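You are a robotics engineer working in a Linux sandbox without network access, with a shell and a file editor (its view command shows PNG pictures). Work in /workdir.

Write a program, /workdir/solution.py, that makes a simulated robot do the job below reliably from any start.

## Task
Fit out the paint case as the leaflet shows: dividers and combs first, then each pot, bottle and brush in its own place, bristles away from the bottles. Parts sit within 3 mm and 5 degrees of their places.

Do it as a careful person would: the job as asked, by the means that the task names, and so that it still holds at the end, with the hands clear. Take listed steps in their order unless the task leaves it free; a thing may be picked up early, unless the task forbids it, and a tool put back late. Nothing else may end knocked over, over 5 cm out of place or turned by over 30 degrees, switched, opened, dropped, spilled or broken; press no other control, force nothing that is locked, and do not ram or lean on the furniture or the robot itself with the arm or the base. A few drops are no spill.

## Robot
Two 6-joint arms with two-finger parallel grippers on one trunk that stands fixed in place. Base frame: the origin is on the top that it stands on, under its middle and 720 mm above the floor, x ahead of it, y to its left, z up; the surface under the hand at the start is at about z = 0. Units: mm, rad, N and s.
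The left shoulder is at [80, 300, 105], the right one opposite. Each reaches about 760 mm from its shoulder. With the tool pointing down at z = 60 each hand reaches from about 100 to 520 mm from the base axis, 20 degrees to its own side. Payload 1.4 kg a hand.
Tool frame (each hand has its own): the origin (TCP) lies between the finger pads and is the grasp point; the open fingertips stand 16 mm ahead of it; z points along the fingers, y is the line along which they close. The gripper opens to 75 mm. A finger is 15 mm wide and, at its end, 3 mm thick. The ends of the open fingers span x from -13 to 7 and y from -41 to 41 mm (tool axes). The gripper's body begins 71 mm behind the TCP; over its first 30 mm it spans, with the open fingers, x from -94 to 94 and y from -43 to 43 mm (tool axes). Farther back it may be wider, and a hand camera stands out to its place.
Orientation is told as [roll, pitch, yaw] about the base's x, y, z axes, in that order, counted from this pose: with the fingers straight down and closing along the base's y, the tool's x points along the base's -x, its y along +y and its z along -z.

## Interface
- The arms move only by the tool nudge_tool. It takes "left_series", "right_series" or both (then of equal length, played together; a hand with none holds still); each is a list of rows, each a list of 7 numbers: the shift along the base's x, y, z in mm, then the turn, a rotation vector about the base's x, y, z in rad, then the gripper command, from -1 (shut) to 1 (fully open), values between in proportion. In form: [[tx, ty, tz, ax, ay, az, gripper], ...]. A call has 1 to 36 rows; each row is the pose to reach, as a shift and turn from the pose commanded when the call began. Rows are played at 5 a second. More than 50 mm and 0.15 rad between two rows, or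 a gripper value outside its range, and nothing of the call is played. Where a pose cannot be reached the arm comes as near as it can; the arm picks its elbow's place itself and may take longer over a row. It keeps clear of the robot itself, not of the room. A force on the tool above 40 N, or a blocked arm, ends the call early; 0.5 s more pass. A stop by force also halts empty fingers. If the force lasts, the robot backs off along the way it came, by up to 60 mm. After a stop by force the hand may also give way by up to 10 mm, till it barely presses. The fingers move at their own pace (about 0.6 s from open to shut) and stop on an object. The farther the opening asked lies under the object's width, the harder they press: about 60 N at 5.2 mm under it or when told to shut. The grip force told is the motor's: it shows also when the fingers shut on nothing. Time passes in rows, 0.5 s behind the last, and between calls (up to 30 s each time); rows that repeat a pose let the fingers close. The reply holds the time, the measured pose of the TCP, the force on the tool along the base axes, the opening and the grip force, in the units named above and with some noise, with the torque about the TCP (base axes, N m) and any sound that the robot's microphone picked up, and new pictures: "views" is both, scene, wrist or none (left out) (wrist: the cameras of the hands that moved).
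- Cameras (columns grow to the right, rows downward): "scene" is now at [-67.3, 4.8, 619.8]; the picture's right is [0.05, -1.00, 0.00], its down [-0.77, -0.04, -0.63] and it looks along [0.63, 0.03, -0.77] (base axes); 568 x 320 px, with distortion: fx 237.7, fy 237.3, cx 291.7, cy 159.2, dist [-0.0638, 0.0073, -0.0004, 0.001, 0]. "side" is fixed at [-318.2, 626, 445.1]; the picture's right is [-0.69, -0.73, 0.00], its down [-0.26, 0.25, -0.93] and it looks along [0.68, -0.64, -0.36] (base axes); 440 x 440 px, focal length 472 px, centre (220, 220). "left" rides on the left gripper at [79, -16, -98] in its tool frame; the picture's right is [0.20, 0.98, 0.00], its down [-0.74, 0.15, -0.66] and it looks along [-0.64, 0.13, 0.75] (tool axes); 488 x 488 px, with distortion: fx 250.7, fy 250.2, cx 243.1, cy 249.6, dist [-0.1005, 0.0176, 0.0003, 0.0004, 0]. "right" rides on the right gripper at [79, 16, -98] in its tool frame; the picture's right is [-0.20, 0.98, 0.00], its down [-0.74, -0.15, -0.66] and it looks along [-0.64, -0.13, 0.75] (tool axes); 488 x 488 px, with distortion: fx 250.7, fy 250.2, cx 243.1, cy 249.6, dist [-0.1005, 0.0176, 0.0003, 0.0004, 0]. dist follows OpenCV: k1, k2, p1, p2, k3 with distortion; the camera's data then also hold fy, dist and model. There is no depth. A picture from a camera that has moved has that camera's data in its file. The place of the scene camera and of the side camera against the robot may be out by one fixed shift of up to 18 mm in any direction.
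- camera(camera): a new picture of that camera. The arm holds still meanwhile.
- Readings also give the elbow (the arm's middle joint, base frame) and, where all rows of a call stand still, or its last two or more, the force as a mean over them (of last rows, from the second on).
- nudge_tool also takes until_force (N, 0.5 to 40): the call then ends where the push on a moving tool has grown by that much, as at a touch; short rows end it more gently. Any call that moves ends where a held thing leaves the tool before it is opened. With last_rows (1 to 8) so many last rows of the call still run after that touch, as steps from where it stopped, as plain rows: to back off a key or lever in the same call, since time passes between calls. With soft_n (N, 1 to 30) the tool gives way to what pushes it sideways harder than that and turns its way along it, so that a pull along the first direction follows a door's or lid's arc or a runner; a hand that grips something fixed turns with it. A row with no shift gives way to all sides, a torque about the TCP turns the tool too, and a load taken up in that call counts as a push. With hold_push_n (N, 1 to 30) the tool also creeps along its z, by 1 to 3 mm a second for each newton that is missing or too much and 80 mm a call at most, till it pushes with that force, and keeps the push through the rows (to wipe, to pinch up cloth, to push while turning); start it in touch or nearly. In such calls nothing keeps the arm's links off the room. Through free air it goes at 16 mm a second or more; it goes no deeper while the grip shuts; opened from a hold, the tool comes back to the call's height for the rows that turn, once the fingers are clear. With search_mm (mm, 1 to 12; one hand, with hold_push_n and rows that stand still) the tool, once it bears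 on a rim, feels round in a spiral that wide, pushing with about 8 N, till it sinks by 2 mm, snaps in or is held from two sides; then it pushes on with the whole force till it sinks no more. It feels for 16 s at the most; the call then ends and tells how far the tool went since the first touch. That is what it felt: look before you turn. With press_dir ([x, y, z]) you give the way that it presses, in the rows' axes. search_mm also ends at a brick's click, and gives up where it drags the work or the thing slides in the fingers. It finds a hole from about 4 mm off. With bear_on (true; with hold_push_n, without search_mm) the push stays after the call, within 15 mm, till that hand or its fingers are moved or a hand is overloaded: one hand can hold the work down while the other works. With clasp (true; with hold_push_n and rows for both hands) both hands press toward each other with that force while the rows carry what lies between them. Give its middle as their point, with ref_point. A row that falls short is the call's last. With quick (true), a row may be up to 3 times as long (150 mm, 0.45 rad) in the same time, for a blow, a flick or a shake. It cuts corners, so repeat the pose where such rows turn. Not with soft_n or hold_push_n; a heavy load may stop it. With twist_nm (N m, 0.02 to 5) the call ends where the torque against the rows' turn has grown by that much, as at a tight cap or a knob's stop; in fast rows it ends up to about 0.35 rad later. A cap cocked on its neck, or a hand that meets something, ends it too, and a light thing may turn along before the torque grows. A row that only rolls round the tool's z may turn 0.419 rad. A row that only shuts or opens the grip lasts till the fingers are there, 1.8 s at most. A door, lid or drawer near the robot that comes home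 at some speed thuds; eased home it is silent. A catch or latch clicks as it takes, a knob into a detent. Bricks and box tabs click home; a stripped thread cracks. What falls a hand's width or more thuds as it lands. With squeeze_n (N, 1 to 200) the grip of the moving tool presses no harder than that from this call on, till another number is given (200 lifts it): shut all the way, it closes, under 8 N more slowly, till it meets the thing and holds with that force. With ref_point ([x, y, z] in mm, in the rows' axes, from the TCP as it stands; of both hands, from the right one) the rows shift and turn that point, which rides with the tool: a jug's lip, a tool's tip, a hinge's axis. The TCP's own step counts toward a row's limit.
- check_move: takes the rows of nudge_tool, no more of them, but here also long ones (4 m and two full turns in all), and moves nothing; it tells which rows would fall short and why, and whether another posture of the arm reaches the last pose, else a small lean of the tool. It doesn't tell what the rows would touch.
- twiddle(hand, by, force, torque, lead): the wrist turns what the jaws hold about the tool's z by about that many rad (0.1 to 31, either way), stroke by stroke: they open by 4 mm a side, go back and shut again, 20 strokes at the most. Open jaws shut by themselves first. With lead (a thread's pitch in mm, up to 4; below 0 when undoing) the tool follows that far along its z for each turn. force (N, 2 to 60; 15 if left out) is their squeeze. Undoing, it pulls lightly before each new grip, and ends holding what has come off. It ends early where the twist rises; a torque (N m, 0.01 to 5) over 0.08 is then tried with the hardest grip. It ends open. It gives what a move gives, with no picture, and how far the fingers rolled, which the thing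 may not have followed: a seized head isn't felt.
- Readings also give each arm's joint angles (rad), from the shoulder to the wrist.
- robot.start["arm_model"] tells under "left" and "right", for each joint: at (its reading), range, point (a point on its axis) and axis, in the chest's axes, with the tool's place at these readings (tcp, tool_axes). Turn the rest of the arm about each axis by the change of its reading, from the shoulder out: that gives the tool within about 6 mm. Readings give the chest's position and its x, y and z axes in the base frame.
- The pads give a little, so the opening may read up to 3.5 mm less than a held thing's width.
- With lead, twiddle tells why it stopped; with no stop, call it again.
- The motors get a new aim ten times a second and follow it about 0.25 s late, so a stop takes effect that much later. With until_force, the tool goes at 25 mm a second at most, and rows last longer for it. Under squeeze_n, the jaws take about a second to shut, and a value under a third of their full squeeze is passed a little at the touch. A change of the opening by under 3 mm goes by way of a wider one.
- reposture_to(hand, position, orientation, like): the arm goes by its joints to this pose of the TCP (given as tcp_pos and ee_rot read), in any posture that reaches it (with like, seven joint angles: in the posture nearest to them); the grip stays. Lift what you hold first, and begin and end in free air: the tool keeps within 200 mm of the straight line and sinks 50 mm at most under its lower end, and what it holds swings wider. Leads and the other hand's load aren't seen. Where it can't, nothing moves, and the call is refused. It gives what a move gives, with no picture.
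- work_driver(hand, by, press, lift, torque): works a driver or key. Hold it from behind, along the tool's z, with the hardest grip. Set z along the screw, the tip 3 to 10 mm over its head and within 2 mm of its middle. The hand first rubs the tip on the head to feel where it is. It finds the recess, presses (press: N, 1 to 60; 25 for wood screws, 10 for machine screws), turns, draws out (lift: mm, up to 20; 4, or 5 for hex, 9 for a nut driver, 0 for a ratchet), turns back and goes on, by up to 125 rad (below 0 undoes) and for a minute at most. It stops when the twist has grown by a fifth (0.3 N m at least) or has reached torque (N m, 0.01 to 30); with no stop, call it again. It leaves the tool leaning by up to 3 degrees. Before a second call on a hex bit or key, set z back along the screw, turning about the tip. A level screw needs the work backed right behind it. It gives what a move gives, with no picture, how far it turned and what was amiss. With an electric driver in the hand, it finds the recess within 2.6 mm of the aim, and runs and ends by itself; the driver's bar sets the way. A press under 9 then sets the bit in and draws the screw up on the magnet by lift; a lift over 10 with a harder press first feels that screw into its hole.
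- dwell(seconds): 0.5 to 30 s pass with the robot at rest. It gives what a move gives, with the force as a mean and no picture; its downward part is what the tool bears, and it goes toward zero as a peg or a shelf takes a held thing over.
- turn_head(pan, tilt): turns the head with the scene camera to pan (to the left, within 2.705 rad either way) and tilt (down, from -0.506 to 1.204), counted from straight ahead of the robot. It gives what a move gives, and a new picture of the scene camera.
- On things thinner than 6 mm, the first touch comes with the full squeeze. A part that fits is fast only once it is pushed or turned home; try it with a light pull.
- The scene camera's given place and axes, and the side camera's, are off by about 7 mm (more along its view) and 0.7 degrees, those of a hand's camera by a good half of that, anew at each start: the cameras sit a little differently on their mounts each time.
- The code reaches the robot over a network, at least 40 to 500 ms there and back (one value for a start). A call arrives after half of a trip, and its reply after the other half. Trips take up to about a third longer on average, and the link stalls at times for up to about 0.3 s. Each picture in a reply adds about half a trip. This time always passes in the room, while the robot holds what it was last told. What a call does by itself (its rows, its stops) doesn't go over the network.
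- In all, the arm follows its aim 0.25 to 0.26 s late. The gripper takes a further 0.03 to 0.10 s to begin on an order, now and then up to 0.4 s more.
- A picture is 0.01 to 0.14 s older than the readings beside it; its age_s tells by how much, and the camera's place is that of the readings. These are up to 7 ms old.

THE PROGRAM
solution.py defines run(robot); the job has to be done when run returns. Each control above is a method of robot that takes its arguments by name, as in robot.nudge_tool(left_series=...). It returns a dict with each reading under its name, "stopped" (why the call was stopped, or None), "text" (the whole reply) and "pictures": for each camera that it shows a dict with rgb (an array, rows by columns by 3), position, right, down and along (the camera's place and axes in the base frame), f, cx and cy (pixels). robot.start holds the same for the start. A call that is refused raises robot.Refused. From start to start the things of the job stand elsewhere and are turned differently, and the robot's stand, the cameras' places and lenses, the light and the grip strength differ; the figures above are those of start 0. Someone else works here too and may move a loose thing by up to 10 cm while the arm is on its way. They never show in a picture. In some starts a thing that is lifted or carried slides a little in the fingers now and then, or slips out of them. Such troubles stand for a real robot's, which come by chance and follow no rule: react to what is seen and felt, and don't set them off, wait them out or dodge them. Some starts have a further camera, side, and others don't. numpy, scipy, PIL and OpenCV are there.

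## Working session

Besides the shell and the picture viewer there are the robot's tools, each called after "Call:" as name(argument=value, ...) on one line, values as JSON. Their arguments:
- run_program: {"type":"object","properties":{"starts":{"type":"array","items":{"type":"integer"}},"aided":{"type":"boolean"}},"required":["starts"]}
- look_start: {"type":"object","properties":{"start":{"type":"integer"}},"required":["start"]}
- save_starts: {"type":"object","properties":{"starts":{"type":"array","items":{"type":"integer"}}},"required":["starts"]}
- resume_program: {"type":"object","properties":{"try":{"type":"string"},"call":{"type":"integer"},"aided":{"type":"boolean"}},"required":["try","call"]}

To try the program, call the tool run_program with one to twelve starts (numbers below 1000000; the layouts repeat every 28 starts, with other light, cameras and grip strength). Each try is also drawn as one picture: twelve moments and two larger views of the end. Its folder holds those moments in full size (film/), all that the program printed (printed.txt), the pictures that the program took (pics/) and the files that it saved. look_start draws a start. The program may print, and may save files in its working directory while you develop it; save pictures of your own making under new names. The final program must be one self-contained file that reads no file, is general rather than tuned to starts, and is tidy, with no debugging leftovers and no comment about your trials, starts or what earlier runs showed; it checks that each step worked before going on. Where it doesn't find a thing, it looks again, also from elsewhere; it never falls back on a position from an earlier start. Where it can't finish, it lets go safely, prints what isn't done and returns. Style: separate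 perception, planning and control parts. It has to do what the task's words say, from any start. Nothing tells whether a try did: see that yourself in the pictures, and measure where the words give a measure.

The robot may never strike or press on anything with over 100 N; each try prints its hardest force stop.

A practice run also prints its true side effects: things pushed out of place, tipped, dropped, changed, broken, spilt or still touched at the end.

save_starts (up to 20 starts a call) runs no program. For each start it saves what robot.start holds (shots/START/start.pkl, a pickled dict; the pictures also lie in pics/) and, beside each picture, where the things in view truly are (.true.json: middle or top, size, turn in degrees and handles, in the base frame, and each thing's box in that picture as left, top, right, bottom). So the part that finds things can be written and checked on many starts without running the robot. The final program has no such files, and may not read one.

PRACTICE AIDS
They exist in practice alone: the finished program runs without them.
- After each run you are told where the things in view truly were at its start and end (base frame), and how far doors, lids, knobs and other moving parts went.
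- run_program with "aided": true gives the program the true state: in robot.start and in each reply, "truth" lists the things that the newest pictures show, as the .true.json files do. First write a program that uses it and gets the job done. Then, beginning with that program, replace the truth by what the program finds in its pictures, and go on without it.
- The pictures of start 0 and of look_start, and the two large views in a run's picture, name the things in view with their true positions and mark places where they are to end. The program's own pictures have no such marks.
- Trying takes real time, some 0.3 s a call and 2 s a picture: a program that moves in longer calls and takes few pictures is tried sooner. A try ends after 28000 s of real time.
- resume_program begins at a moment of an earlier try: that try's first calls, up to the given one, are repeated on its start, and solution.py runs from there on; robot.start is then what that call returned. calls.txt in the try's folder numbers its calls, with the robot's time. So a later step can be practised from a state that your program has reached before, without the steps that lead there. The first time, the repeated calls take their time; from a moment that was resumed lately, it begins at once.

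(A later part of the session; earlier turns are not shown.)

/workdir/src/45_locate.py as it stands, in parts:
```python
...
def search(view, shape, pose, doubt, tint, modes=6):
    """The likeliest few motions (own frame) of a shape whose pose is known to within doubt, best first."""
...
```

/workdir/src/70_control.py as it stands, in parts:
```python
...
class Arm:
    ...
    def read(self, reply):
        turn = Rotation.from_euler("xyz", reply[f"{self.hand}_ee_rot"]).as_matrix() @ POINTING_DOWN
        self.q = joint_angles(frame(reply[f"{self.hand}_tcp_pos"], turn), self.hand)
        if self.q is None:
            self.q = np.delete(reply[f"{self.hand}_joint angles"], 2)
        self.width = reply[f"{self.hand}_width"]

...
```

```bash
cd /workdir; for s in 20; do n=$(grep -n "RESULT long" runs/040_start$s/log.txt | cut -d: -f1); m=$(grep -n "RESULT short" runs/040_start$s/log.txt | cut -d: -f1); sed -n "${n},${m}p" runs/040_start$s/log.txt | grep -v "swarm" | awk '!/locate/ || c[$1]++<2' | cut -c1-160 | head -90; done
```

```text
137 RESULT long divider True
137 plan short divider 1 left 1.28 False 19 [ 3.    0.   29.    0.   -0.15  0.  ]
141   locate ['divider rack'] e0.78 c0.95 s2.04 sh1.00 [-0.67 -0.06  0.14  0.77 -0.04 -0.07] 0.3s
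141   locate ['short divider 1'] e0.94 c0.56 s1.50 sh0.73 [-0.29  0.74  0.23  1.59 -0.04  0.15] 0.1s
143 at grip [ 0.43  0.62  1.39  0.   -0.06  0.21]
144 width 4.00 [ 0.33  0.24  1.2  -0.02  0.05  0.1 ]
148   locate ['short divider 1'] e0.81 c0.83 s0.85 sh0.47 [ 0.42 -0.01  0.96 -0.   -0.08  0.02] 0.1s
152 DISPLACED short divider 1 B [179.33  11.64  15.  ] [-220.98 -455.45   -6.35   -2.29    0.98  -63.27]
152 plan short divider 1 left 1.31 False 19 [ 3.    0.   29.    0.   -0.15  0.  ]
155   locate ['divider rack'] e0.58 c0.83 s1.74 sh1.00 [-0.37  2.54 -0.53 -0.02  0.32 -0.22] 0.3s
155   locate ['short divider 1'] e0.39 c0.69 s1.23 sh0.95 [-3.72  1.8   0.45 -5.42 -0.04 -0.16] 0.1s
159   locate ['divider rack'] e0.66 c0.91 s1.86 sh1.00 [-0.24 -3.26 -1.13  0.27  0.24  0.15] 0.3s
159   locate ['short divider 1'] e0.51 c0.73 s1.27 sh0.74 [-2.3   0.17 -0.34 -0.56 -0.08  0.01] 0.1s
159 plan short divider 1 left 0.68 False 19 [ 3.    0.   29.    0.   -0.15  0.  ]
163   locate ['divider rack'] e0.57 c0.90 s1.74 sh1.00 [ 0.75  2.62 -0.45  0.46  0.2  -0.1 ] 0.3s
163   locate ['short divider 1'] e0.45 c0.46 s0.93 sh1.00 [-5.3   0.47 -0.2   1.84 -0.06  1.1 ] 0.1s
163 plan short divider 1 left 0.71 False 19 [ 3.    0.   29.    0.   -0.15  0.  ]
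166   locate ['divider rack'] e0.59 c0.90 s1.83 sh1.00 [-0.74 -0.35 -0.61  0.09 -0.49  0.46] 0.3s
166   locate ['short divider 1'] e0.60 c0.73 s1.56 sh0.99 [ 2.07  0.04  0.04  4.76  0.01 -0.52] 0.1s
168 at grip [-1.46 -0.38  2.47  0.08 -0.22  0.2 ]
169 width 0.00 [-1.26 -0.58  2.38  0.08 -0.22  0.2 ]
170 TROUBLE short divider 1 the short divider 1 wasn't gripped
178 plan short divider 1 left 1.68 False 19 [ 3.    0.   29.    0.   -0.45  0.  ]
182   locate ['divider rack'] e0.60 c0.82 s1.71 sh0.98 [-1.17  0.43 -0.02  0.23  0.17 -0.46] 0.3s
182   locate ['short divider 1'] e0.52 c0.52 s1.27 sh0.99 [ 1.06 -1.46 -0.13  5.32 -0.02  0.94] 0.1s
184 at grip [ 0.15 -0.14 -1.28  0.13  0.12  0.03]
185 width 0.10 [ 0.15 -0.33 -1.38  0.13  0.12  0.03]
186 TROUBLE short divider 1 the short divider 1 wasn't gripped
194 plan short divider 1 left 3.03 False 19 [ 3.    0.   29.    0.   -0.15  0.  ]
198   locate ['divider rack'] e0.60 c0.85 s1.76 sh0.98 [ 2.44  0.16  0.38  0.12 -0.09 -0.06] 0.3s
198   locate ['short divider 1'] e0.56 c0.72 s1.56 sh0.99 [-0.53 -0.19 -0.15  5.05  0.02 -0.28] 0.1s
200 at grip [-0.93 -0.07 -1.54 -0.03  0.06  0.02]
201 width 0.00 [-0.93 -0.37 -1.64 -0.04  0.11 -0.09]
202 TROUBLE short divider 1 the short divider 1 wasn't gripped
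210 plan short divider 1 left 3.93 False 19 [ 3.   0.  29.   0.  -0.6  0. ]
214   locate ['divider rack'] e0.61 c0.86 s1.76 sh0.98 [-1.92 -0.47 -0.05  0.36  0.18  0.22] 0.3s
214   locate ['short divider 1'] e0.59 c0.54 s1.33 sh0.99 [-1.19 -0.22 -0.1   6.29 -0.04  0.13] 0.1s
216 at grip [-0.69 -0.75  0.04 -0.17  0.04 -0.12]
217 width 0.10 [-0.69 -0.55  0.05 -0.16  0.04 -0.  ]
218 TROUBLE short divider 1 the short divider 1 wasn't gripped
252 plan short divider 1 left 4.99 False 19 [ 3.   0.  29.   0.  -0.3  0. ]
256   locate ['divider rack'] e0.60 c0.85 s1.71 sh0.98 [-0.77  0.04  0.78  0.33 -0.19 -0.15] 0.3s
256   locate ['short divider 1'] e0.60 c0.59 s1.40 sh0.97 [ 1.68 -0.31  0.07  5.51  0.02 -0.37] 0.1s
258 at grip [-0.31  0.55 -1.11  0.09  0.24 -0.07]
259 width 0.00 [-0.41  0.65 -1.11  0.09  0.23 -0.07]
260 TROUBLE short divider 1 the short divider 1 wasn't gripped
291 plan short divider 1 left 6.65 False 19 [ 3.  0. 29.  0.  0.  0.]
295   locate ['divider rack'] e0.53 c0.89 s1.72 sh0.94 [-0.63  0.49  1.    0.21  0.27  0.17] 0.3s
295   locate ['divider rack'] e0.57 c0.86 s1.71 sh0.94 [ 6.28 -1.15  0.8   0.34 -0.06  2.97] 0.2s
298   locate ['divider rack'] e0.62 c0.88 s1.75 sh1.00 [-0.01  1.33  1.33  0.34 -0.2   0.41] 0.3s
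298   locate ['divider rack'] e0.62 c0.85 s1.73 sh1.00 [ 1.02  0.04  1.32  0.36 -0.17  3.54] 0.2s
328 plan short divider 1 left 6.63 False 19 [ 3.  0. 29.  0.  0.  0.]
332   locate ['divider rack'] e0.60 c0.87 s1.75 sh0.93 [ 1.11 -1.03  0.87  0.3   0.05 -0.47] 0.3s
332   locate ['short divider 1'] e0.72 c0.63 s1.51 sh0.85 [ 3.85 -0.13  0.23  2.85  0.05  0.27] 0.1s
334 at grip [-0.77  0.13  0.54  0.11  0.04 -0.07]
335 width 0.00 [-0.86  0.32  0.45  0.08  0.15 -0.07]
336 TROUBLE short divider 1 the short divider 1 wasn't gripped
363 plan short divider 1 left 8.47 False 19 [ 3.   0.  29.   0.  -0.6  0. ]
367   locate ['divider rack'] e0.57 c0.85 s1.69 sh0.99 [-0.83 -0.42  0.18  0.32  0.01  0.36] 0.3s
367   locate ['short divider 1'] e0.50 c0.22 s1.05 sh1.00 [-0.05  1.11 -0.06  8.26 -0.01  0.18] 0.1s
370   locate ['divider rack'] e0.61 c0.92 s1.70 sh0.87 [-0.82  2.62 -0.53  0.51 -0.05 -0.  ] 0.3s
370   locate ['short divider 1'] e0.51 c0.53 s1.02 sh1.00 [ 0.84 -2.95  0.56 -9.95  0.04  0.16] 0.1s
396 plan short divider 1 left 5.91 False 19 [ 3.   0.  29.   0.  -0.6  0. ]
400   locate ['divider rack'] e0.61 c0.88 s1.74 sh0.94 [ 1.64 -2.19  0.26  0.31  0.24 -0.34] 0.3s
400   locate ['short divider 1'] e0.28 c0.55 s0.98 sh0.94 [ 0.11 -2.25 -0.15  4.55 -0.04  2.06] 0.1s
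404   locate ['divider rack'] e0.54 c0.56 s0.96 sh0.36 [0.09 1.57 0.14 0.49 0.   0.2 ] 0.2s
404   locate ['divider rack'] e0.36 c0.84 s1.01 sh0.23 [-1.48 -3.47  0.79  0.01  0.02 -2.79] 0.1s
407   locate ['divider rack'] e0.64 c0.82 s1.65 sh0.88 [1.7  1.69 0.19 0.04 0.1  0.33] 0.3s
407   locate ['short divider 1'] e0.58 c0.41 s1.08 sh0.97 [-0.66  4.2   0.45 12.36  0.09 -1.66] 0.1s
410   locate ['divider rack'] e0.59 c0.90 s1.78 sh1.00 [-2.18 -1.4  -0.69  0.59 -0.05  0.15] 0.3s
410   locate ['short divider 1'] e0.46 c0.55 s1.05 sh0.97 [ 0.2   1.37 -0.04  4.26  0.23  0.87] 0.1s
444 plan short divider 1 left 5.00 False 19 [ 3.   0.  29.   0.  -0.3  0. ]
448   locate ['divider rack'] e0.63 c0.81 s1.71 sh0.97 [ 2.84 -0.86 -0.38  0.4   0.38 -0.66] 0.3s
448   locate ['short divider 1'] e0.49 c0.01 s0.53 sh0.85 [ 1.4   0.81  0.09  5.37 -0.01  0.12] 0.1s
451   locate ['divider rack'] e0.55 c0.53 s0.94 sh0.37 [-0.25  0.91  0.52  0.33 -0.48  0.31] 0.2s
451   locate ['divider rack'] e0.27 c0.41 s0.77 sh0.74 [-3.44  1.82  2.61  0.72 -0.41  3.42] 0.2s
454   locate ['divider rack'] e0.60 c0.91 s1.76 sh1.00 [ 0.85 -0.24 -2.48 -0.12  0.21  0.34] 0.2s
454   locate ['short divider 1'] e0.48 c0.73 s1.43 sh0.99 [-1.93 -1.08  0.06 -1.9  -0.08 -0.72] 0.1s
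457   locate ['divider rack'] e0.61 c0.78 s1.66 sh0.94 [-0.89  2.06  0.25  0.47  0.22  0.04] 0.3s
457   locate ['short divider 1'] e0.37 c0.03 s0.52 sh0.93 [ 1.   -0.93 -0.05 -1.63 -0.01  0.43] 0.1s
457 made out short divider 1 False [387.1  482.03  26.44] [-0.12  0.02  0.99]
460 found short divider 1 [172.67  28.63   0.16] 0.85 1.84
466   locate ['short divider 1'] e0.96 c0.70 s1.91 sh1.00 [16.87 -5.41  1.53 -0.05  0.22 -1.09] 0.2s
466   locate ['short divider 1'] e0.94 c0.71 s1.92 sh1.00 [-4.51  2.58  1.44 -0.04  0.24  5.93] 0.1s
480 plan short divider 1 left 0.71 False 19 [ 3.    0.   29.    0.   -0.15  0.  ]
485   locate ['short divider 1'] e0.88 c0.65 s1.86 sh1.00 [-0.49  0.39  2.71 -0.39 -0.08  0.86] 0.2s
487 at grip [-0.86  1.21 -0.8   0.1   0.11  0.09]
488 width 3.90 [-1.16  1.41 -0.78  0.18  0.19 -0.02]
490 !! nudge_tool stopped in row 8 (left hand): the held thing left the tool; the commanded pose is now the measured one []
490 TROUBLE short divider 1 the left arm was stopped: stopped in row 8 (left hand): the held thing left the tool; the commanded pose is now the measured one
```

```bash
cd /workdir; for s in 55; do n=$(grep -n "RESULT long" runs/040_start$s/log.txt | cut -d: -f1); m=$(grep -n "RESULT short" runs/040_start$s/log.txt | cut -d: -f1); sed -n "${n},${m}p" runs/040_start$s/log.txt | grep -v "swarm" | awk '!/locate/ || c[$1]++<2' | cut -c1-160 | head -70; done
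```

```text
231 RESULT long divider True
231 plan short divider 1 left 1.84 False 19 [ 3.    0.   29.    0.   -0.45  0.  ]
236   locate ['divider rack'] e0.80 c0.94 s1.95 sh0.99 [ 0.03 -1.01 -5.38  1.3   0.46  0.16] 0.3s
236   locate ['short divider 1'] e0.85 c0.61 s1.53 sh0.75 [-0.62  0.4   0.16  0.77 -0.09  0.17] 0.1s
238 at grip [-1.11  0.58 -1.03  0.12  0.41 -0.02]
239 width 3.90 [-0.81  0.48 -1.12  0.2   0.31  0.  ]
244   locate ['short divider 1'] e0.85 c0.87 s0.80 sh0.49 [-0.07  0.26  1.32  0.12 -1.33 -0.15] 0.1s
250 DISPLACED short divider 1 B [ 206.96 -183.61   15.  ] [-188.55 -448.39   -1.42   -2.21    0.56  -79.66]
250 plan short divider 1 left 1.85 False 19 [ 3.    0.   29.    0.   -0.45  0.  ]
254   locate ['divider rack'] e0.71 c0.87 s1.80 sh1.00 [ 0.61  3.27 -4.61  1.41  0.48 -0.09] 0.3s
254   locate ['short divider 1'] e0.32 c0.46 s0.97 sh0.95 [-5.48  2.91 -0.13  4.2  -0.03 -0.69] 0.1s
257   locate ['divider rack'] e0.67 c0.93 s1.54 sh0.56 [-3.61  0.51 -4.77  1.04  0.2  -0.55] 0.2s
257   locate ['short divider 1'] e0.48 c0.83 s1.34 sh0.74 [-5.43  0.09 -0.79  4.62  0.03 -0.4 ] 0.1s
260   locate ['divider rack'] e0.71 c0.90 s1.86 sh0.93 [ 3.02 -0.83 -4.93  1.    0.58  0.31] 0.3s
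260   locate ['short divider 1'] e0.63 c0.42 s1.12 sh0.78 [-4.35 -0.49 -0.24  2.86 -0.01  0.14] 0.1s
260 plan short divider 1 left 2.21 False 19 [ 3.    0.   29.    0.   -0.45  0.  ]
263   locate ['divider rack'] e0.71 c0.88 s1.84 sh0.99 [ 0.21  0.65 -4.84  1.38  0.59  0.26] 0.3s
263   locate ['short divider 1'] e0.71 c0.37 s1.09 sh0.72 [-1.19  0.59  0.09  5.97  0.   -0.09] 0.1s
267 at grip [-1.18 -1.42 -0.57 -0.14  0.33 -0.21]
268 width 0.40 [ 1.69 -2.12 -1.79 -0.37 -0.17 -0.24]
269 TROUBLE short divider 1 the short divider 1 wasn't gripped
292 plan short divider 1 left 4.51 False 19 [ 3.   0.  29.   0.  -0.6  0. ]
296   locate ['divider rack'] e0.75 c0.89 s1.89 sh0.98 [ 7.87 -5.08 -4.09  1.32  0.39 -2.34] 0.3s
296   locate ['short divider 1'] e0.67 c0.39 s1.03 sh0.72 [-1.21  1.21 -0.01  8.6   0.03 -0.2 ] 0.1s
299   locate ['divider rack'] e0.76 c0.90 s1.86 sh1.00 [ 1.05  2.19 -5.7   0.95  0.56 -0.11] 0.3s
299   locate ['short divider 1'] e0.70 c0.42 s1.13 sh0.80 [-0.42  0.56 -0.09 -8.04 -0.02 -0.22] 0.1s
301 plan short divider 1 left 3.33 False 19 [ 3.   0.  29.   0.  -0.6  0. ]
305   locate ['divider rack'] e0.68 c0.88 s1.78 sh0.99 [-0.69 -1.88 -5.35  1.4   0.48  0.15] 0.3s
305   locate ['short divider 1'] e0.33 c0.67 s1.15 sh0.94 [-2.12  2.59  0.26 -1.77 -0.07 -0.55] 0.1s
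309   locate ['divider rack'] e0.83 c0.88 s1.90 sh1.00 [-0.67 -1.47 -6.56  0.58  0.31 -0.27] 0.3s
309   locate ['short divider 1'] e0.47 c0.57 s0.95 sh0.73 [ 6.29 -0.05  0.03  0.42 -0.06 -0.07] 0.1s
313 plan short divider 1 None inf False None None
313 TROUBLE short divider 1 the short divider 1 is out of reach
321   locate ['divider rack'] e0.71 c0.88 s1.83 sh1.00 [-0.04  2.23 -3.98  1.05  0.17 -0.09] 0.3s
321   locate ['divider rack'] e0.71 c0.86 s1.82 sh1.00 [ 4.01  3.02 -3.98  1.05  0.17 -1.39] 0.2s
324   locate ['divider rack'] e0.74 c0.87 s1.72 sh0.83 [-0.    3.35 -6.04  1.54  0.54  0.51] 0.3s
324   locate ['short divider 1'] e0.62 c0.43 s0.87 sh0.45 [-1.4   1.06 -0.31  8.44 -0.09  0.86] 0.1s
328   locate ['divider rack'] e0.77 c0.87 s1.92 sh1.00 [-1.45 -3.13 -5.52  0.57  0.39 -0.36] 0.2s
328   locate ['short divider 1'] e0.48 c0.64 s1.40 sh0.98 [-0.03 -0.22  0.04 -0.73  0.02  0.03] 0.1s
331 plan short divider 1 left 3.02 False 19 [ 3.    0.   29.    0.   -0.45  0.  ]
335   locate ['divider rack'] e0.76 c0.87 s1.80 sh1.00 [ 0.59 -1.85 -7.42  1.23  0.5  -0.14] 0.3s
335   locate ['short divider 1'] e0.56 c0.29 s0.93 sh0.90 [-0.54 -1.77 -0.23  3.56 -0.04  1.26] 0.1s
337 at grip [-0.27  0.09 -1.09 -0.05  0.21 -0.15]
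338 width 8.00 [ 1.25  0.28  0.9  -0.12  0.06 -0.08]
339 TROUBLE short divider 1 the short divider 1 wasn't gripped
356 plan short divider 1 left 5.48 False 13.00 [ 3.   0.  29.   0.  -0.6  0. ]
360   locate ['divider rack'] e0.51 c0.86 s1.56 sh0.99 [-0.83 -3.8  -6.74  0.76  0.39 -0.3 ] 0.3s
360   locate ['divider rack'] e0.49 c0.87 s1.51 sh0.99 [ 1.46 12.43 -7.19  0.9   0.01 -8.37] 0.2s
363   locate ['divider rack'] e0.57 c0.78 s1.59 sh1.00 [ 1.28 -2.02 -2.88  0.57 -0.15  0.32] 0.3s
363   locate ['divider rack'] e0.49 c0.82 s1.54 sh1.00 [ 5.47  3.61 -1.58 -1.24  0.19 -0.92] 0.2s
389 plan short divider 1 left 4.95 False 13.00 [ 3.   0.  29.   0.  -0.6  0. ]
393   locate ['divider rack'] e0.55 c0.86 s1.55 sh1.00 [-1.87 -1.53 -7.03  1.09  0.56 -0.23] 0.3s
393   locate ['divider rack'] e0.38 c0.64 s1.16 sh1.00 [ -4.21 -17.95   3.53   0.95   0.19  -8.1 ] 0.2s
396   locate ['divider rack'] e0.60 c0.80 s1.57 sh1.00 [-0.29  0.6  -2.33  0.61  0.06 -0.31] 0.3s
396   locate ['divider rack'] e0.56 c0.82 s1.56 sh1.00 [ 0.45  0.43 -2.17  0.97  0.08 -1.57] 0.2s
418 plan short divider 1 left 4.99 False 13.00 [ 3.   0.  29.   0.  -0.6  0. ]
422   locate ['divider rack'] e0.48 c0.80 s1.51 sh0.99 [-5.01 -1.13 -3.8   0.19  0.54 -0.51] 0.3s
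422   locate ['divider rack'] e0.46 c0.76 s1.32 sh0.99 [-8.    2.53 -5.73 -0.68  0.25 17.97] 0.2s
425   locate ['divider rack'] e0.65 c0.78 s1.62 sh1.00 [-0.36  0.09 -3.67  0.88 -0.19  0.12] 0.3s
425   locate ['divider rack'] e0.64 c0.76 s1.58 sh1.00 [ 3.38 -0.5  -3.35  1.07 -0.18 -1.46] 0.2s
447 plan short divider 1 left 4.94 False 13.00 [ 3.   0.  29.   0.  -0.6  0. ]
451   locate ['divider rack'] e0.51 c0.81 s1.50 sh1.00 [-0.43 -2.47 -7.23  0.99  0.28  0.19] 0.3s
451   locate ['divider rack'] e0.49 c0.83 s1.48 sh1.00 [-0.43 14.63 -6.29  0.57  0.06 -9.42] 0.2s
454   locate ['divider rack'] e0.60 c0.78 s1.57 sh1.00 [ 0.46 -0.15 -2.83  0.7  -0.1   0.11] 0.3s
454   locate ['divider rack'] e0.59 c0.78 s1.57 sh1.00 [ 5.41  2.9  -2.84  0.7  -0.1  -1.41] 0.2s
477 plan short divider 1 left 4.96 False 13.00 [ 3.   0.  29.   0.  -0.6  0. ]
481   locate ['divider rack'] e0.44 c0.80 s1.47 sh1.00 [-1.69 -1.42 -4.31 -0.39  0.37  0.35] 0.3s
481   locate ['divider rack'] e0.47 c0.82 s1.41 sh1.00 [ 5.16 12.65 -7.61  0.79  0.15 -8.25] 0.2s
484   locate ['divider rack'] e0.47 c0.82 s1.53 sh1.00 [-6.31 -2.73  4.    0.28 -0.28 -0.51] 0.3s
484   locate ['divider rack'] e0.48 c0.81 s1.54 sh1.00 [-1.51  0.53  4.09  0.16 -0.53 -2.13] 0.2s
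```

```bash
cd /workdir; cat > dev/ghost.py <<'E'
import glob,re,collections,numpy as np
D=collections.defaultdict(list)
for f in sorted(glob.glob('runs/03[5-9]_*/log.txt')+glob.glob('runs/04*/log.txt')):
    L=open(f).read().split('\n')
    for i,l in enumerate(L):
        m=re.match(r'(\d+) plan (.*?) (left|right) ',l)
        if not m: continue
        name=m[2]; seen=[]; base=None; w=None
        for k in L[i+1:i+14]:
            if ' plan ' in k: break
            mm=re.search(r"locate \['(.*?)'\] e([\d.]+) c([-\d.]+) s([-\d.]+)",k)
            if mm and mm[1]==name: seen.append((float(mm[2]),float(mm[3]),float(mm[4])))
            elif mm and base is None: base=mm[1]
            mm=re.search(r'width ([\d.]+)',k)
            if mm: w=float(mm[1]); break
        if seen and base in('divider rack','stand','brush rack','case'):
            kind='brush' if 'brush' in name else 'pot' if 'pot' in name else name.split()[0]
            D[kind,base,'none' if w is None else 'ok' if w>2 else 'EMPTY'].append((*seen[0],f.split('/')[1],m[1]))
for k,v in sorted(D.items()):
    v.sort(); print(k,len(v),np.percentile([x[0] for x in v],[0,2,10,50,100]).round(2), v[:7] if k[2]=='ok' else v[-9:])
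E
python dev/ghost.py
```

```text
('brown', 'case', 'ok') 5 [0.76 0.77 0.8  0.85 0.96] [(0.76, 0.68, 1.72, '036_start14', '560'), (0.85, 0.59, 1.6, '038_start55', '565'), (0.85, 0.62, 1.72, '037_start45', '897'), (0.87, 0.54, 1.15, '037_start50', '489'), (0.96, 0.65, 1.54, '036_start13', '549')]
('brush', 'brush rack', 'none') 13 [0.24 0.24 0.27 0.39 0.99] [(0.37, 0.05, 0.35, '039_start55', '796'), (0.39, -0.03, 0.21, '040_start20', '640'), (0.39, 0.23, 0.44, '040_start25', '191'), (0.42, -0.03, 0.24, '040_start12', '333'), (0.47, 0.05, 0.37, '038_start55', '795'), (0.48, 0.4, 0.93, '040_start3', '401'), (0.65, 0.5, 0.98, '040_start12', '392'), (0.66, 0.73, 1.09, '040_start55', '887'), (0.99, 0.86, 1.82, '038_start55', '980')]
('brush', 'brush rack', 'ok') 133 [0.3  0.42 0.83 0.92 1.  ] [(0.3, 0.3, 0.55, '040_start55', '766'), (0.34, 0.3, 0.44, '040_start3', '226'), (0.41, 0.54, 0.8, '040_start25', '309'), (0.42, 0.23, 0.57, '040_start20', '694'), (0.59, 0.62, 1.27, '040_start7', '194'), (0.69, 0.7, 1.39, '040_start3', '404'), (0.71, 0.36, 1.07, '037_start44', '552')]
('brush', 'case', 'none') 2 [0.39 0.39 0.41 0.48 0.57] [(0.39, 0.56, 0.88, '040_start12', '430'), (0.57, 0.55, 1.02, '040_start12', '260')]
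('brush', 'case', 'ok') 25 [0.57 0.66 0.78 0.93 1.  ] [(0.57, 0.75, 1.21, '040_start3', '261'), (0.76, 0.75, 1.41, '040_start3', '303'), (0.77, 0.46, 1.18, '040_start12', '267'), (0.79, 0.71, 1.43, '038_start59', '994'), (0.86, 0.77, 1.46, '037_start51', '729'), (0.86, 0.86, 1.66, '038_start59', '872'), (0.86, 0.91, 1.58, '037_start42', '636')]
('comb', 'case', 'ok') 4 [0.78 0.78 0.79 0.89 0.99] [(0.78, 0.81, 1.53, '040_start12', '137'), (0.8, 0.41, 0.88, '037_start45', '285'), (0.98, 0.37, 1.23, '038_start63', '363'), (0.99, 0.45, 1.35, '038_start63', '326')]
('long', 'case', 'ok') 1 [0.71 0.71 0.71 0.71 0.71] [(0.71, 0.63, 0.93, '036_start15', '139')]
('long', 'stand', 'ok') 35 [0.81 0.82 0.84 0.88 0.96] [(0.81, 0.78, 1.42, '036_start17', '97'), (0.82, 0.62, 1.29, '037_start48', '120'), (0.83, 0.64, 1.33, '038_start60', '158'), (0.84, 0.68, 1.38, '037_start45', '99'), (0.84, 0.7, 1.38, '036_start12', '104'), (0.85, 0.68, 1.43, '038_start52', '100'), (0.85, 0.77, 1.47, '037_start50', '122')]
('oil', 'case', 'ok') 2 [0.91 0.91 0.91 0.92 0.92] [(0.91, 0.73, 2.0, '038_start55', '774'), (0.92, 0.45, 0.99, '036_start15', '791')]
('pot', 'case', 'none') 7 [0.63 0.63 0.64 0.95 0.97] [(0.63, 0.31, 0.69, '036_start12', '201'), (0.65, 0.56, 1.26, '036_start13', '217'), (0.89, 0.48, 1.45, '036_start12', '290'), (0.95, 0.38, 1.26, '036_start15', '645'), (0.96, 0.71, 2.13, '036_start16', '255'), (0.97, 0.61, 1.72, '038_start56', '322'), (0.97, 0.66, 2.02, '036_start15', '429')]
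('pot', 'case', 'ok') 34 [0.48 0.53 0.77 0.92 0.98] [(0.48, 0.59, 1.41, '036_start16', '323'), (0.55, 0.61, 0.93, '036_start12', '509'), (0.69, 0.71, 1.09, '036_start19', '376'), (0.75, 0.63, 1.43, '036_start15', '456'), (0.81, 0.44, 1.25, '038_start62', '384'), (0.82, 0.41, 1.08, '037_start49', '382'), (0.82, 0.71, 1.7, '036_start14', '390')]
('short', 'divider rack', 'EMPTY') 7 [0.52 0.52 0.54 0.6  0.72] [(0.52, 0.52, 1.27, '040_start20', '178'), (0.56, 0.72, 1.56, '040_start20', '194'), (0.59, 0.54, 1.33, '040_start20', '210'), (0.6, 0.59, 1.4, '040_start20', '252'), (0.6, 0.73, 1.56, '040_start20', '163'), (0.71, 0.37, 1.09, '040_start55', '260'), (0.72, 0.63, 1.51, '040_start20', '328')]
('short', 'divider rack', 'none') 8 [0.28 0.29 0.31 0.42 0.67] [(0.28, 0.55, 0.98, '040_start20', '396'), (0.32, 0.46, 0.97, '040_start55', '250'), (0.33, 0.67, 1.15, '040_start55', '301'), (0.39, 0.69, 1.23, '040_start20', '152'), (0.45, 0.46, 0.93, '040_start20', '159'), (0.49, 0.01, 0.53, '040_start20', '444'), (0.5, 0.22, 1.05, '040_start20', '363'), (0.67, 0.39, 1.03, '040_start55', '292')]
('short', 'divider rack', 'ok') 33 [0.56 0.74 0.86 0.92 0.97] [(0.56, 0.29, 0.93, '040_start55', '331'), (0.84, 0.56, 1.5, '037_start42', '133'), (0.85, 0.61, 1.53, '040_start55', '231'), (0.85, 0.62, 1.54, '038_start55', '210'), (0.88, 0.57, 1.57, '037_start51', '133'), (0.88, 0.58, 1.58, '037_start48', '151'), (0.89, 0.62, 1.62, '037_start49', '137')]
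```

```bash
cd /workdir; sed -i "s/if mm and mm\[1\]==name:/if mm and mm[1].rstrip('12345')==name.rstrip('12345'):/" dev/ghost.py; python dev/ghost.py | grep "^('short\|^('comb"; for s in 3 12; do n=$(grep -n "RESULT comb 2" runs/040_start$s/log.txt | cut -d: -f1);  sed -n "${n},\$p" runs/040_start$s/log.txt | grep -v "swarm\|locate \['case\|locate \['brush rack\|checkpoint\|at grip" | awk '!/locate/ || c[$1]++<1' | cut -c1-130 | head -100; echo; done
```

```text
('comb', 'case', 'ok') 4 [0.78 0.78 0.79 0.89 0.99] [(0.78, 0.81, 1.53, '040_start12', '137'), (0.8, 0.41, 0.88, '037_start45', '285'), (0.98, 0.37, 1.23, '038_start63', '363'), (0.99, 0.45, 1.35, '038_start63', '326')]
('short', 'divider rack', 'EMPTY') 7 [0.52 0.52 0.54 0.6  0.72] [(0.52, 0.52, 1.27, '040_start20', '178'), (0.56, 0.72, 1.56, '040_start20', '194'), (0.59, 0.54, 1.33, '040_start20', '210'), (0.6, 0.59, 1.4, '040_start20', '252'), (0.6, 0.73, 1.56, '040_start20', '163'), (0.71, 0.37, 1.09, '040_start55', '260'), (0.72, 0.63, 1.51, '040_start20', '328')]
('short', 'divider rack', 'none') 10 [0.28 0.29 0.32 0.47 1.  ] [(0.32, 0.46, 0.97, '040_start55', '250'), (0.33, 0.67, 1.15, '040_start55', '301'), (0.39, 0.69, 1.23, '040_start20', '152'), (0.45, 0.46, 0.93, '040_start20', '159'), (0.49, 0.01, 0.53, '040_start20', '444'), (0.5, 0.22, 1.05, '040_start20', '363'), (0.67, 0.39, 1.03, '040_start55', '292'), (0.96, 0.68, 1.57, '037_start43', '162'), (1.0, 0.59, 1.71, '038_start59', '225')]
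('short', 'divider rack', 'ok') 135 [0.56 0.81 0.88 0.93 1.  ] [(0.56, 0.29, 0.93, '040_start55', '331'), (0.78, 0.67, 1.36, '038_start56', '217'), (0.8, 0.55, 1.38, '038_start52', '207'), (0.81, 0.54, 1.24, '038_start62', '151'), (0.84, 0.56, 1.5, '037_start42', '133'), (0.84, 0.63, 1.52, '037_start44', '219'), (0.85, 0.59, 1.53, '038_start63', '206')]
150 RESULT comb 2 True
150 plan black brush left 0.83 False 18.80 [-10.     0.     8.     0.24  -0.     3.13]
157   locate ['black brush'] e0.85 c0.29 s1.19 sh0.85 [ 0.05 -1.82  0.28  0.01 -0.28  0.14] 0.1s
160 width 7.50 [-0.32  0.85 -0.43  0.29 -0.02  0.1 ]
164   locate ['black brush'] e0.81 c0.48 s0.96 sh0.26 [ 0.66  0.11  0.76 -0.   -1.73  0.17] 0.1s
166   over [-0.62  0.24  0.1 ]
167   step 0 [-0.11 -1.24  2.52] slack 5.50 [-0.19 -0.27 -0.17]
169   home 1.45 [-0.05 -0.28  4.61  0.14  0.09 -0.07]
174   locate ['black brush'] e0.87 c0.27 s1.03 sh0.72 [-1.59  0.31  0.4   0.   -0.05 -0.59] 0.1s
174   measured black brush [-0.13 -2.4  -0.03  0.22 -0.   -0.45]
182   locate ['black brush'] e0.90 c0.39 s1.30 sh0.88 [-1.45  0.37  1.61 -0.    0.15 -0.2 ] 0.1s
182   measured black brush [-0.19 -2.75 -0.04  0.25 -0.   -0.56]
185   locate ['black brush'] e0.87 c0.38 s1.29 sh0.88 [-0.72 -0.33 -1.01 -0.01  0.68 -0.25] 0.1s
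185   measured black brush [-0.07 -3.76  0.01  0.28 -0.   -0.6 ]
185 inspected black brush [-0.13 -2.75 -0.03  0.25 -0.   -0.56]
185 TROUBLE black brush the black brush isn't in its place
189 plan black brush right 0.19 False 18.80 [-10.     0.     8.     0.    -0.15   0.  ]
192   locate ['black brush'] e0.99 c0.56 s1.48 sh0.71 [-0.02 -0.29  0.11 -0.   -0.86  0.02] 0.1s
195 width 7.70 [-0.03 -0.26 -1.   -0.09  0.08  0.1 ]
199   locate ['black brush'] e1.00 c0.41 s1.21 sh0.59 [-0.17  0.13  1.4  -0.   -1.96  0.06] 0.1s
200   over [-0.35  1.41 -0.57]
201   step 0 [0.77 1.68 2.97] slack 5.50 [ 0.36 -0.2   0.09]
202   home 1.85 [-0.68  1.    5.35 -0.05  0.19  0.04]
207   locate ['black brush'] e0.97 c0.38 s1.32 sh0.78 [ 1.38 -0.22 -0.11  0.   -0.02 -0.48] 0.1s
207   measured black brush [ 0.11  1.39  0.02  0.09 -0.   -0.37]
207 inspected black brush [ 0.11  1.39  0.02  0.09 -0.   -0.37]
207 RESULT black brush True
207 plan blue brush left 0.48 False 18.80 [-10.     0.     8.     0.24  -0.     3.13]
215   locate ['blue brush'] e0.89 c0.75 s1.55 sh0.65 [ 0.03  0.06  0.33 -0.01 -0.08 -0.11] 0.1s
218 width 7.70 [-0.62  0.98 -0.69  0.24  0.21  0.06]
222   locate ['blue brush'] e0.85 c0.90 s0.91 sh0.29 [ 0.13 -0.01 -0.76 -0.   -1.32  0.09] 0.2s
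226 DISPLACED blue brush A [266.83 198.83  23.24] [  6.75  27.57   4.     0.    -0.   -11.01]
226 plan blue brush left 0.44 False 18.80 [-10.     0.     8.     0.47  -0.     3.11]
229   locate ['blue brush'] e0.34 c0.30 s0.44 sh0.60 [ 3.4   0.67 -0.2  -0.02  0.07  0.59] 0.1s
232 width 7.60 [ 0.29  0.49  0.42  0.04 -0.05  0.23]
236   locate ['blue brush'] e0.68 c0.74 s0.85 sh0.31 [-0.03  0.11  2.71  0.    0.76  0.07] 0.1s
238   over [0.86 0.43 0.89]
239   step 0 [ 1.08 -0.03  4.49] slack 5.50 [-0.15 -0.56 -0.18]
241   home 0.45 [ 0.15 -0.69  5.54 -0.08  0.03 -0.07]
246   locate ['blue brush'] e0.57 c0.67 s1.13 sh0.71 [ 1.34 -2.81  1.72  0.05 -1.5  -1.71] 0.1s
246   measured blue brush [ 2.42  1.34  2.25  1.81  0.05 -1.38]
254   locate ['blue brush'] e0.63 c0.64 s1.24 sh0.87 [ 0.08 -0.71 -0.31 -0.   -1.36 -0.  ] 0.1s
254   measured blue brush [ 3.18  1.41  2.09  3.15  0.03 -1.11]
257   locate ['blue brush'] e0.73 c0.62 s1.27 sh0.81 [-0.81 -1.22 -2.94 -0.01 -0.37  0.46] 0.1s
257   measured blue brush [ 4.95  0.7  -0.6   3.43  0.01 -0.58]
257 inspected blue brush [ 3.18  1.34  2.09  3.15  0.03 -1.11]
257 TROUBLE blue brush the blue brush isn't in its place
261 plan blue brush left 1.64 False 18.80 [-10.     0.     8.     0.47  -0.     3.11]
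269   locate ['blue brush'] e0.57 c0.75 s1.21 sh0.65 [ 0.98 -1.24 -5.87 -0.05 -3.03  0.73] 0.1s
272 width 7.30 [-0.82  0.43  1.72  0.12 -0.06 -0.33]
276   locate ['blue brush'] e0.67 c0.73 s0.76 sh0.30 [-0.66 -0.02 11.32  0.   -3.49 -0.07] 0.2s
279   locate ['blue brush'] e0.69 c0.69 s0.88 sh0.31 [0.09 0.1  1.35 0.   0.76 0.06] 0.2s
280   over [-0.74 -0.44  0.83]
281   step 0 [ 0.77 -0.41  7.61] slack 5.50 [-0.14 -0.19  0.05]
282   step 0 [0.97 0.16 3.73] slack 5.50 [ 0.26  0.06 -0.4 ]
283   home 0.61 [ 0.02  0.1   4.93  0.13  0.21 -0.04]
288   locate ['blue brush'] e0.58 c0.65 s1.09 sh0.69 [ 0.19 -3.08  2.    0.07 -1.8  -1.82] 0.1s
288   measured blue brush [ 2.64 12.69  4.14  0.31  0.03 -4.94]
296   locate ['blue brush'] e0.57 c0.64 s1.31 sh0.93 [ 2.1   1.02  1.93 -0.   -0.7   0.2 ] 0.1s
296   measured blue brush [ 1.45 14.9   5.84  0.96 -0.   -4.6 ]
299   locate ['blue brush'] e0.61 c0.73 s1.41 sh0.98 [0.26 1.08 1.3  0.   0.12 2.01] 0.1s
299   measured blue brush [ 0.16 15.24  6.9   0.44  0.   -2.66]
299 inspected blue brush [ 1.45 14.9   5.84  0.44  0.   -4.6 ]
299 TROUBLE blue brush the blue brush isn't in its place
303 plan blue brush right 0.25 False 18.80 [-10.     0.     8.     0.    -0.15   0.  ]
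306   locate ['blue brush'] e0.76 c0.75 s1.41 sh0.79 [ 2.87 -0.66  0.63 -0.01 -0.07  2.16] 0.1s
309 width 7.80 [-0.6  -0.35 -0.53 -0.14  0.11 -0.1 ]
313   locate ['blue brush'] e0.98 c0.70 s1.08 sh0.45 [ 6.42  0.06  2.31  0.01 -6.78 -0.12] 0.1s
314   over [-0.13 -0.08 -0.31]
315   step 0 [0.11 0.02 2.09] slack 5.50 [ 0.36  0.06 -0.23]
316   home 1.56 [ 0.22 -0.6   4.18  0.15  0.25 -0.11]
321   locate ['blue brush'] e0.86 c0.79 s1.68 sh0.78 [ 0.3  -0.19  0.6   0.   -0.18 -0.14] 0.1s
321   measured blue brush [ 0.36  0.3   0.08  0.03 -0.   -0.14]
321 inspected blue brush [ 0.36  0.3   0.08  0.03 -0.   -0.14]
321 RESULT blue brush True
321 plan green brush left 1.55 False 18.80 [-10.     0.     8.     0.24  -0.     3.13]
329   locate ['green brush'] e0.92 c0.71 s1.52 sh0.60 [ 0.14 -0.08  0.64 -0.   -0.08 -0.24] 0.1s
332 width 8.00 [ 0.1   1.23 -0.67  0.22  0.19  0.18]
336   locate ['green brush'] e0.90 c0.79 s0.92 sh0.30 [-0.05 -0.    2.51 -0.    1.66 -0.01] 0.2s
340 DISPLACED green brush B [248.18 -84.28  10.37] [  96.39 -256.76   -9.28   -0.57  -11.04   -1.93]
340 plan green brush left 1.37 False 18.80 [-10.     0.     8.     0.24  -0.     3.13]
343   locate ['green brush'] e0.24 c-0.01 s0.00 sh0.63 [ 0.46  1.33  0.18  0.01  0.02 -0.38] 0.1s
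346   locate ['green brush'] e0.46 c-0.01 s0.52 sh0.93 [-4.84 -1.42 -0.98  0.02 -0.06  0.26] 0.1s
351   locate ['green brush'] e0.24 c-0.01 s0.27 sh0.93 [-3.79  0.81 -0.42 -0.05  0.09  0.57] 0.1s
356   locate ['green brush'] e0.49 c-0.01 s0.57 sh0.91 [-4.12 -0.02  0.12  0.02  0.   -0.11] 0.1s
356 made out green brush False [153.57 175.04  19.82] [-0.   -0.01  1.  ]
361 found green brush [240.43 -67.64   2.92] 0.99 1.95
366   locate ['green brush'] e0.87 c0.93 s1.99 sh1.00 [-11.34  -5.55   3.66   0.     0.05  -0.15] 0.2s
366 plan green brush right 4.77 False 18.80 [-10.     0.    13.     0.    -0.15   0.  ]
370   locate ['green brush'] e0.90 c0.86 s1.96 sh0.83 [-2.91  3.64  1.75  0.   -0.06  0.85] 0.2s
374 width 7.50 [-0.41  0.32  0.6   0.13 -0.25  0.02]
378   locate ['green brush'] e1.00 c0.83 s1.07 sh0.59 [ 0.55  0.05  5.13  0.   -2.54 -0.08] 0.2s
379   over [-1.26 -0.44 -0.31]
380   step 0 [-1.3   0.31  3.93] slack 5.50 [ 0.44 -0.08  0.16]
381   home 0.88 [-1.38  0.63  5.35  0.14  0.03  0.07]
386   locate ['green brush'] e0.86 c0.68 s1.57 sh0.84 [-1.02  0.01 -0.7   0.   -0.42 -0.29] 0.1s
386   measured green brush [-0.27 -1.09 -0.06  0.06 -0.   -0.27]
386 inspected green brush [-0.27 -1.09 -0.06  0.06 -0.   -0.27]
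386 RESULT green brush True
386 plan red brush right 1.75 False 18.80 [-10.    0.    8.    0.   -0.3   0. ]

185 RESULT comb 2 True
185 plan black brush left 0.29 False 18.80 [-10.     0.     8.     0.24  -0.     3.13]
192   locate ['black brush'] e0.83 c0.43 s1.17 sh0.62 [-0.06 -1.85  0.35 -0.01  0.   -0.01] 0.1s
195 width 7.70 [ 0.44  0.15  0.72  0.16 -0.25 -0.1 ]
199   locate ['black brush'] e0.83 c0.68 s0.93 sh0.40 [ 0.65  0.01  0.56  0.   -0.61 -0.06] 0.1s
200   over [-0.55  0.68 -1.66]
201   step 0 [ 0.21 -0.59  1.81] slack 5.50 [-0.29  0.02  0.08]
202   home 2.14 [-0.52 -0.58  4.59 -0.07  0.07  0.08]
207   locate ['black brush'] e0.84 c0.34 s1.11 sh0.75 [-1.17 -0.18  1.74 -0.   -0.01  0.1 ] 0.1s
207   measured black brush [ 0.79 -1.62  0.19 -0.03 -0.    0.11]
211   locate ['black brush'] e0.95 c0.34 s1.24 sh0.87 [-0.65  0.02 -1.    0.   -0.05 -0.04] 0.1s
211   measured black brush [ 0.68 -1.76  0.27 -0.01  0.   -0.06]
214   locate ['black brush'] e0.82 c0.37 s1.21 sh0.90 [ 1.07 -0.25  0.53 -0.   -0.04  0.11] 0.1s
214   measured black brush [ 0.8  -1.41  0.22 -0.05 -0.    0.13]
214 inspected black brush [ 0.79 -1.62  0.22 -0.03 -0.    0.11]
214 RESULT black brush True
214 plan blue brush left 0.34 False 18.80 [-10.     0.     8.     0.     0.     3.14]
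217   locate ['blue brush'] e0.89 c0.74 s1.53 sh0.65 [ 0.93  0.01 -0.16  0.01  0.08 -0.16] 0.1s
220 width 7.70 [-0.28  0.46 -0.67 -0.16 -0.08  0.21]
224   locate ['blue brush'] e0.96 c0.85 s0.90 sh0.43 [-1.85  0.03  0.29 -0.   -1.84  0.02] 0.1s
229 DISPLACED blue brush A [293.03 325.79  23.15] [-9.8  27.16  4.   -0.    0.   -4.07]
229 plan blue brush left 0.35 False 18.80 [-10.     0.     8.     0.     0.     3.14]
232   locate ['blue brush'] e0.78 c0.54 s1.16 sh0.67 [ 1.34  1.35 -0.23 -0.36 -0.11 -3.98] 0.1s
235 width 7.50 [-0.4   0.13 -0.64  0.02 -0.12  0.26]
239   locate ['blue brush'] e0.76 c0.67 s0.88 sh0.41 [0.28 0.09 4.78 0.   1.42 0.08] 0.2s
242   over [1.05 0.2  1.33]
243   step 0 [1.51 0.72 4.94] slack 5.50 [ 0.46 -0.59 -0.59]
244   home 0.45 [-0.13  0.36  5.92  0.06  0.02 -0.07]
249   locate ['blue brush'] e0.76 c0.72 s1.36 sh0.72 [ 0.2  -2.63  2.01  0.06 -1.58 -1.85] 0.1s
249   measured blue brush [ 2.51  0.2   0.52  0.06 -0.   -0.23]
252   locate ['blue brush'] e0.70 c0.60 s1.18 sh0.75 [ 1.1   1.87 -6.11  0.   -1.89 -0.12] 0.1s
252   measured blue brush [ 1.11  2.64  0.22 -0.05 -0.    0.25]
256   locate ['blue brush'] e0.74 c0.61 s1.28 sh0.90 [ 2.21 -1.83  6.87 -0.01 -1.69  0.31] 0.1s
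256   measured blue brush [ 2.06  3.25  3.4   5.39 -0.02 -0.6 ]
256 inspected blue brush [ 2.06  2.64  0.52  0.06 -0.   -0.23]
256 TROUBLE blue brush the blue brush isn't in its place
260 plan blue brush right 0.64 False 18.80 [-10.    0.    8.    0.   -0.3   0. ]
267   locate ['blue brush'] e0.57 c0.55 s1.02 sh0.72 [ 0.44  0.73  3.34  0.   -0.04  0.65] 0.1s
267 plan blue brush right 0.24 False 18.80 [-10.     0.     8.     0.    -0.15   0.  ]
270   locate ['blue brush'] e0.77 c0.46 s1.18 sh0.82 [ 2.86  0.19  1.31 -0.   -0.62  0.27] 0.1s
273 width 7.40 [-0.3  -0.54  1.47 -0.13  0.09 -0.04]
277   locate ['blue brush'] e1.00 c0.48 s1.09 sh0.45 [ 7.71  0.18 -0.01  0.01 -5.16 -0.15] 0.1s
278   over [-0.94 -0.43 -0.25]
279   step 0 [-1.24  0.37  2.63] slack 5.50 [0.59 0.14 0.24]
280   home 1.41 [-1.42 -1.04  4.49  0.08  0.12  0.19]
285   locate ['blue brush'] e0.87 c0.51 s1.34 sh0.76 [-2.38 -0.98  0.35  0.   -0.45 -0.11] 0.1s
285   measured blue brush [ 1.04 -2.38  0.21  0.05 -0.   -0.18]
289   locate ['blue brush'] e0.89 c0.30 s1.16 sh0.83 [0.24 0.69 0.48 0.   0.44 0.04] 0.1s
289   measured blue brush [ 0.83 -2.48  0.27  0.    0.   -0.06]
292   locate ['blue brush'] e0.84 c0.51 s1.40 sh0.91 [-0.02 -0.17  0.31 -0.    0.27 -0.25] 0.1s
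292   measured blue brush [ 0.93 -2.13  0.23  0.05 -0.   -0.14]
292 inspected blue brush [ 0.93 -2.38  0.23  0.05 -0.   -0.14]
292 TROUBLE blue brush the blue brush isn't in its place
296 plan blue brush right 0.30 False 18.80 [-10.    0.    8.    0.   -0.3   0. ]
299   locate ['blue brush'] e0.96 c0.65 s1.55 sh0.79 [-0.39 -0.13  1.15 -0.    0.2  -0.15] 0.1s
302 width 7.60 [-0.63  0.03 -1.39 -0.08  0.31  0.1 ]
306   locate ['blue brush'] e0.74 c0.57 s0.93 sh0.50 [ 1.2   0.28  1.91  0.   -1.22 -0.43] 0.1s
307   over [-1.01 -0.93 -0.21]
308   step 0 [0.17 0.45 3.54] slack 5.50 [ 0.3  -0.   -0.23]
309   home 1.23 [-0.2  -0.1   5.31  0.01  0.14 -0.01]
314   locate ['blue brush'] e0.87 c0.57 s1.40 sh0.76 [-0.04 -1.18 -0.01 -0.01  0.98 -0.61] 0.1s
314   measured blue brush [ 1.13  0.31  0.23  0.03 -0.   -0.17]
314 inspected blue brush [ 1.13  0.31  0.23  0.03 -0.   -0.17]
314 RESULT blue brush True
314 plan green brush left 0.78 False 18.80 [-10.     0.     8.     0.     0.     3.14]
322   locate ['green brush'] e0.84 c0.69 s1.45 sh0.66 [-0.13  0.13  0.09  0.    0.01 -0.25] 0.1s
325 width 7.50 [-0.21  0.16 -0.14 -0.09 -0.03 -0.21]
329   locate ['green brush'] e0.88 c0.96 s0.92 sh0.36 [-0.09 -0.03  1.83  0.   -0.29 -0.03] 0.2s
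333 DISPLACED green brush B [224.83  64.82   9.5 ] [  21.08 -190.55   -9.41   -0.41    0.28  -16.52]
333 plan green brush left 0.75 False 18.80 [-10.     0.     8.     0.     0.     3.14]
336   locate ['green brush'] none  0.1s
341   locate ['green brush'] e0.21 c-0.02 s0.26 sh0.98 [-2.06  1.81 -0.05  0.01  0.05  0.01] 0.1s
346   locate ['green brush'] e0.50 c-0.04 s0.17 sh0.41 [-0.07  0.72  0.36  0.    0.01 -0.13] 0.1s
350   locate ['green brush'] e0.19 c-0.01 s0.26 sh0.97 [-0.07  0.98 -0.23 -0.    0.01  0.31] 0.1s
350 made out green brush False [203.85 257.65  18.37] [ 0.   -0.01  1.  ]
353 found green brush [237.73  65.25   4.74] 0.88 1.87
358   locate ['green brush'] e0.70 c0.54 s1.61 sh1.00 [ 1.5  14.98  1.68  0.   -0.12  0.83] 0.2s
358 plan green brush left 3.56 False 18.80 [-10.     0.    13.     0.     0.     3.14]
361   locate ['green brush'] e0.80 c0.85 s1.94 sh0.90 [-0.88 -2.23  1.33 -0.    0.09  0.76] 0.2s
366 width 7.80 [-0.28  0.08 -1.76 -0.05 -0.08  0.17]
370   locate ['green brush'] e0.86 c0.90 s0.88 sh0.37 [-0.6  -0.07  0.23  0.   -0.52 -0.07] 0.2s
371   over [-1.07  0.28  0.17]
372   step 0 [-0.36  0.42  1.13] slack 5.50 [0.02 0.01 0.19]
373   home 0.14 [-0.88 -0.18  1.87  0.14  0.24  0.14]
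378   locate ['green brush'] e0.93 c0.54 s1.29 sh0.69 [ 0.56 -0.12  0.54 -0.   -0.18  0.13] 0.1s
378   measured green brush [ 0.27  0.49  0.13 -0.02  0.    0.05]
378 inspected green brush [ 0.27  0.49  0.13 -0.02  0.    0.05]
378 RESULT green brush True
378 plan red brush left 1.87 False 18.80 [-10.     0.     8.     0.47  -0.     3.11]
381   locate ['red brush'] e0.85 c0.78 s1.49 sh0.56 [-0.14  0.28  0.05 -0.02 -0.   -0.28] 0.1s
384 width 7.70 [ 0.75  1.17  0.44  0.27 -0.41  0.1 ]
388   locate ['red brush'] e0.72 c0.67 s0.82 sh0.33 [-0.27  0.03  1.76  0.    1.27  0.08] 0.2s
392 DISPLACED red brush A [257.82 320.74  23.12] [-11.72  36.78   4.    -0.     0.    -5.44]
392 plan red brush left 1.86 False 18.80 [-10.     0.     8.     0.47  -0.     3.11]
395   locate ['red brush'] e0.65 c0.50 s0.98 sh0.64 [ 4.41  0.15 -0.11 -0.   -0.   -1.32] 0.1s
398   locate ['red brush'] e0.61 c0.37 s1.07 sh0.97 [ 3.2   0.05 -0.32  0.04 -0.14  0.2 ] 0.1s
401   locate ['red brush'] e0.68 c0.33 s1.00 sh0.87 [ 7.68 -0.05 -0.92  0.04  0.12 -0.5 ] 0.1s
401 plan red brush left 2.03 False 18.80 [-10.     0.     8.     0.47  -0.     3.11]
404   locate ['red brush'] e0.73 c0.60 s1.24 sh0.64 [ 2.76 -0.    0.01  0.05  0.02 -0.69] 0.1s
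407 width 7.60 [ 0.21  0.08  0.4  -0.08 -0.18 -0.19]
```

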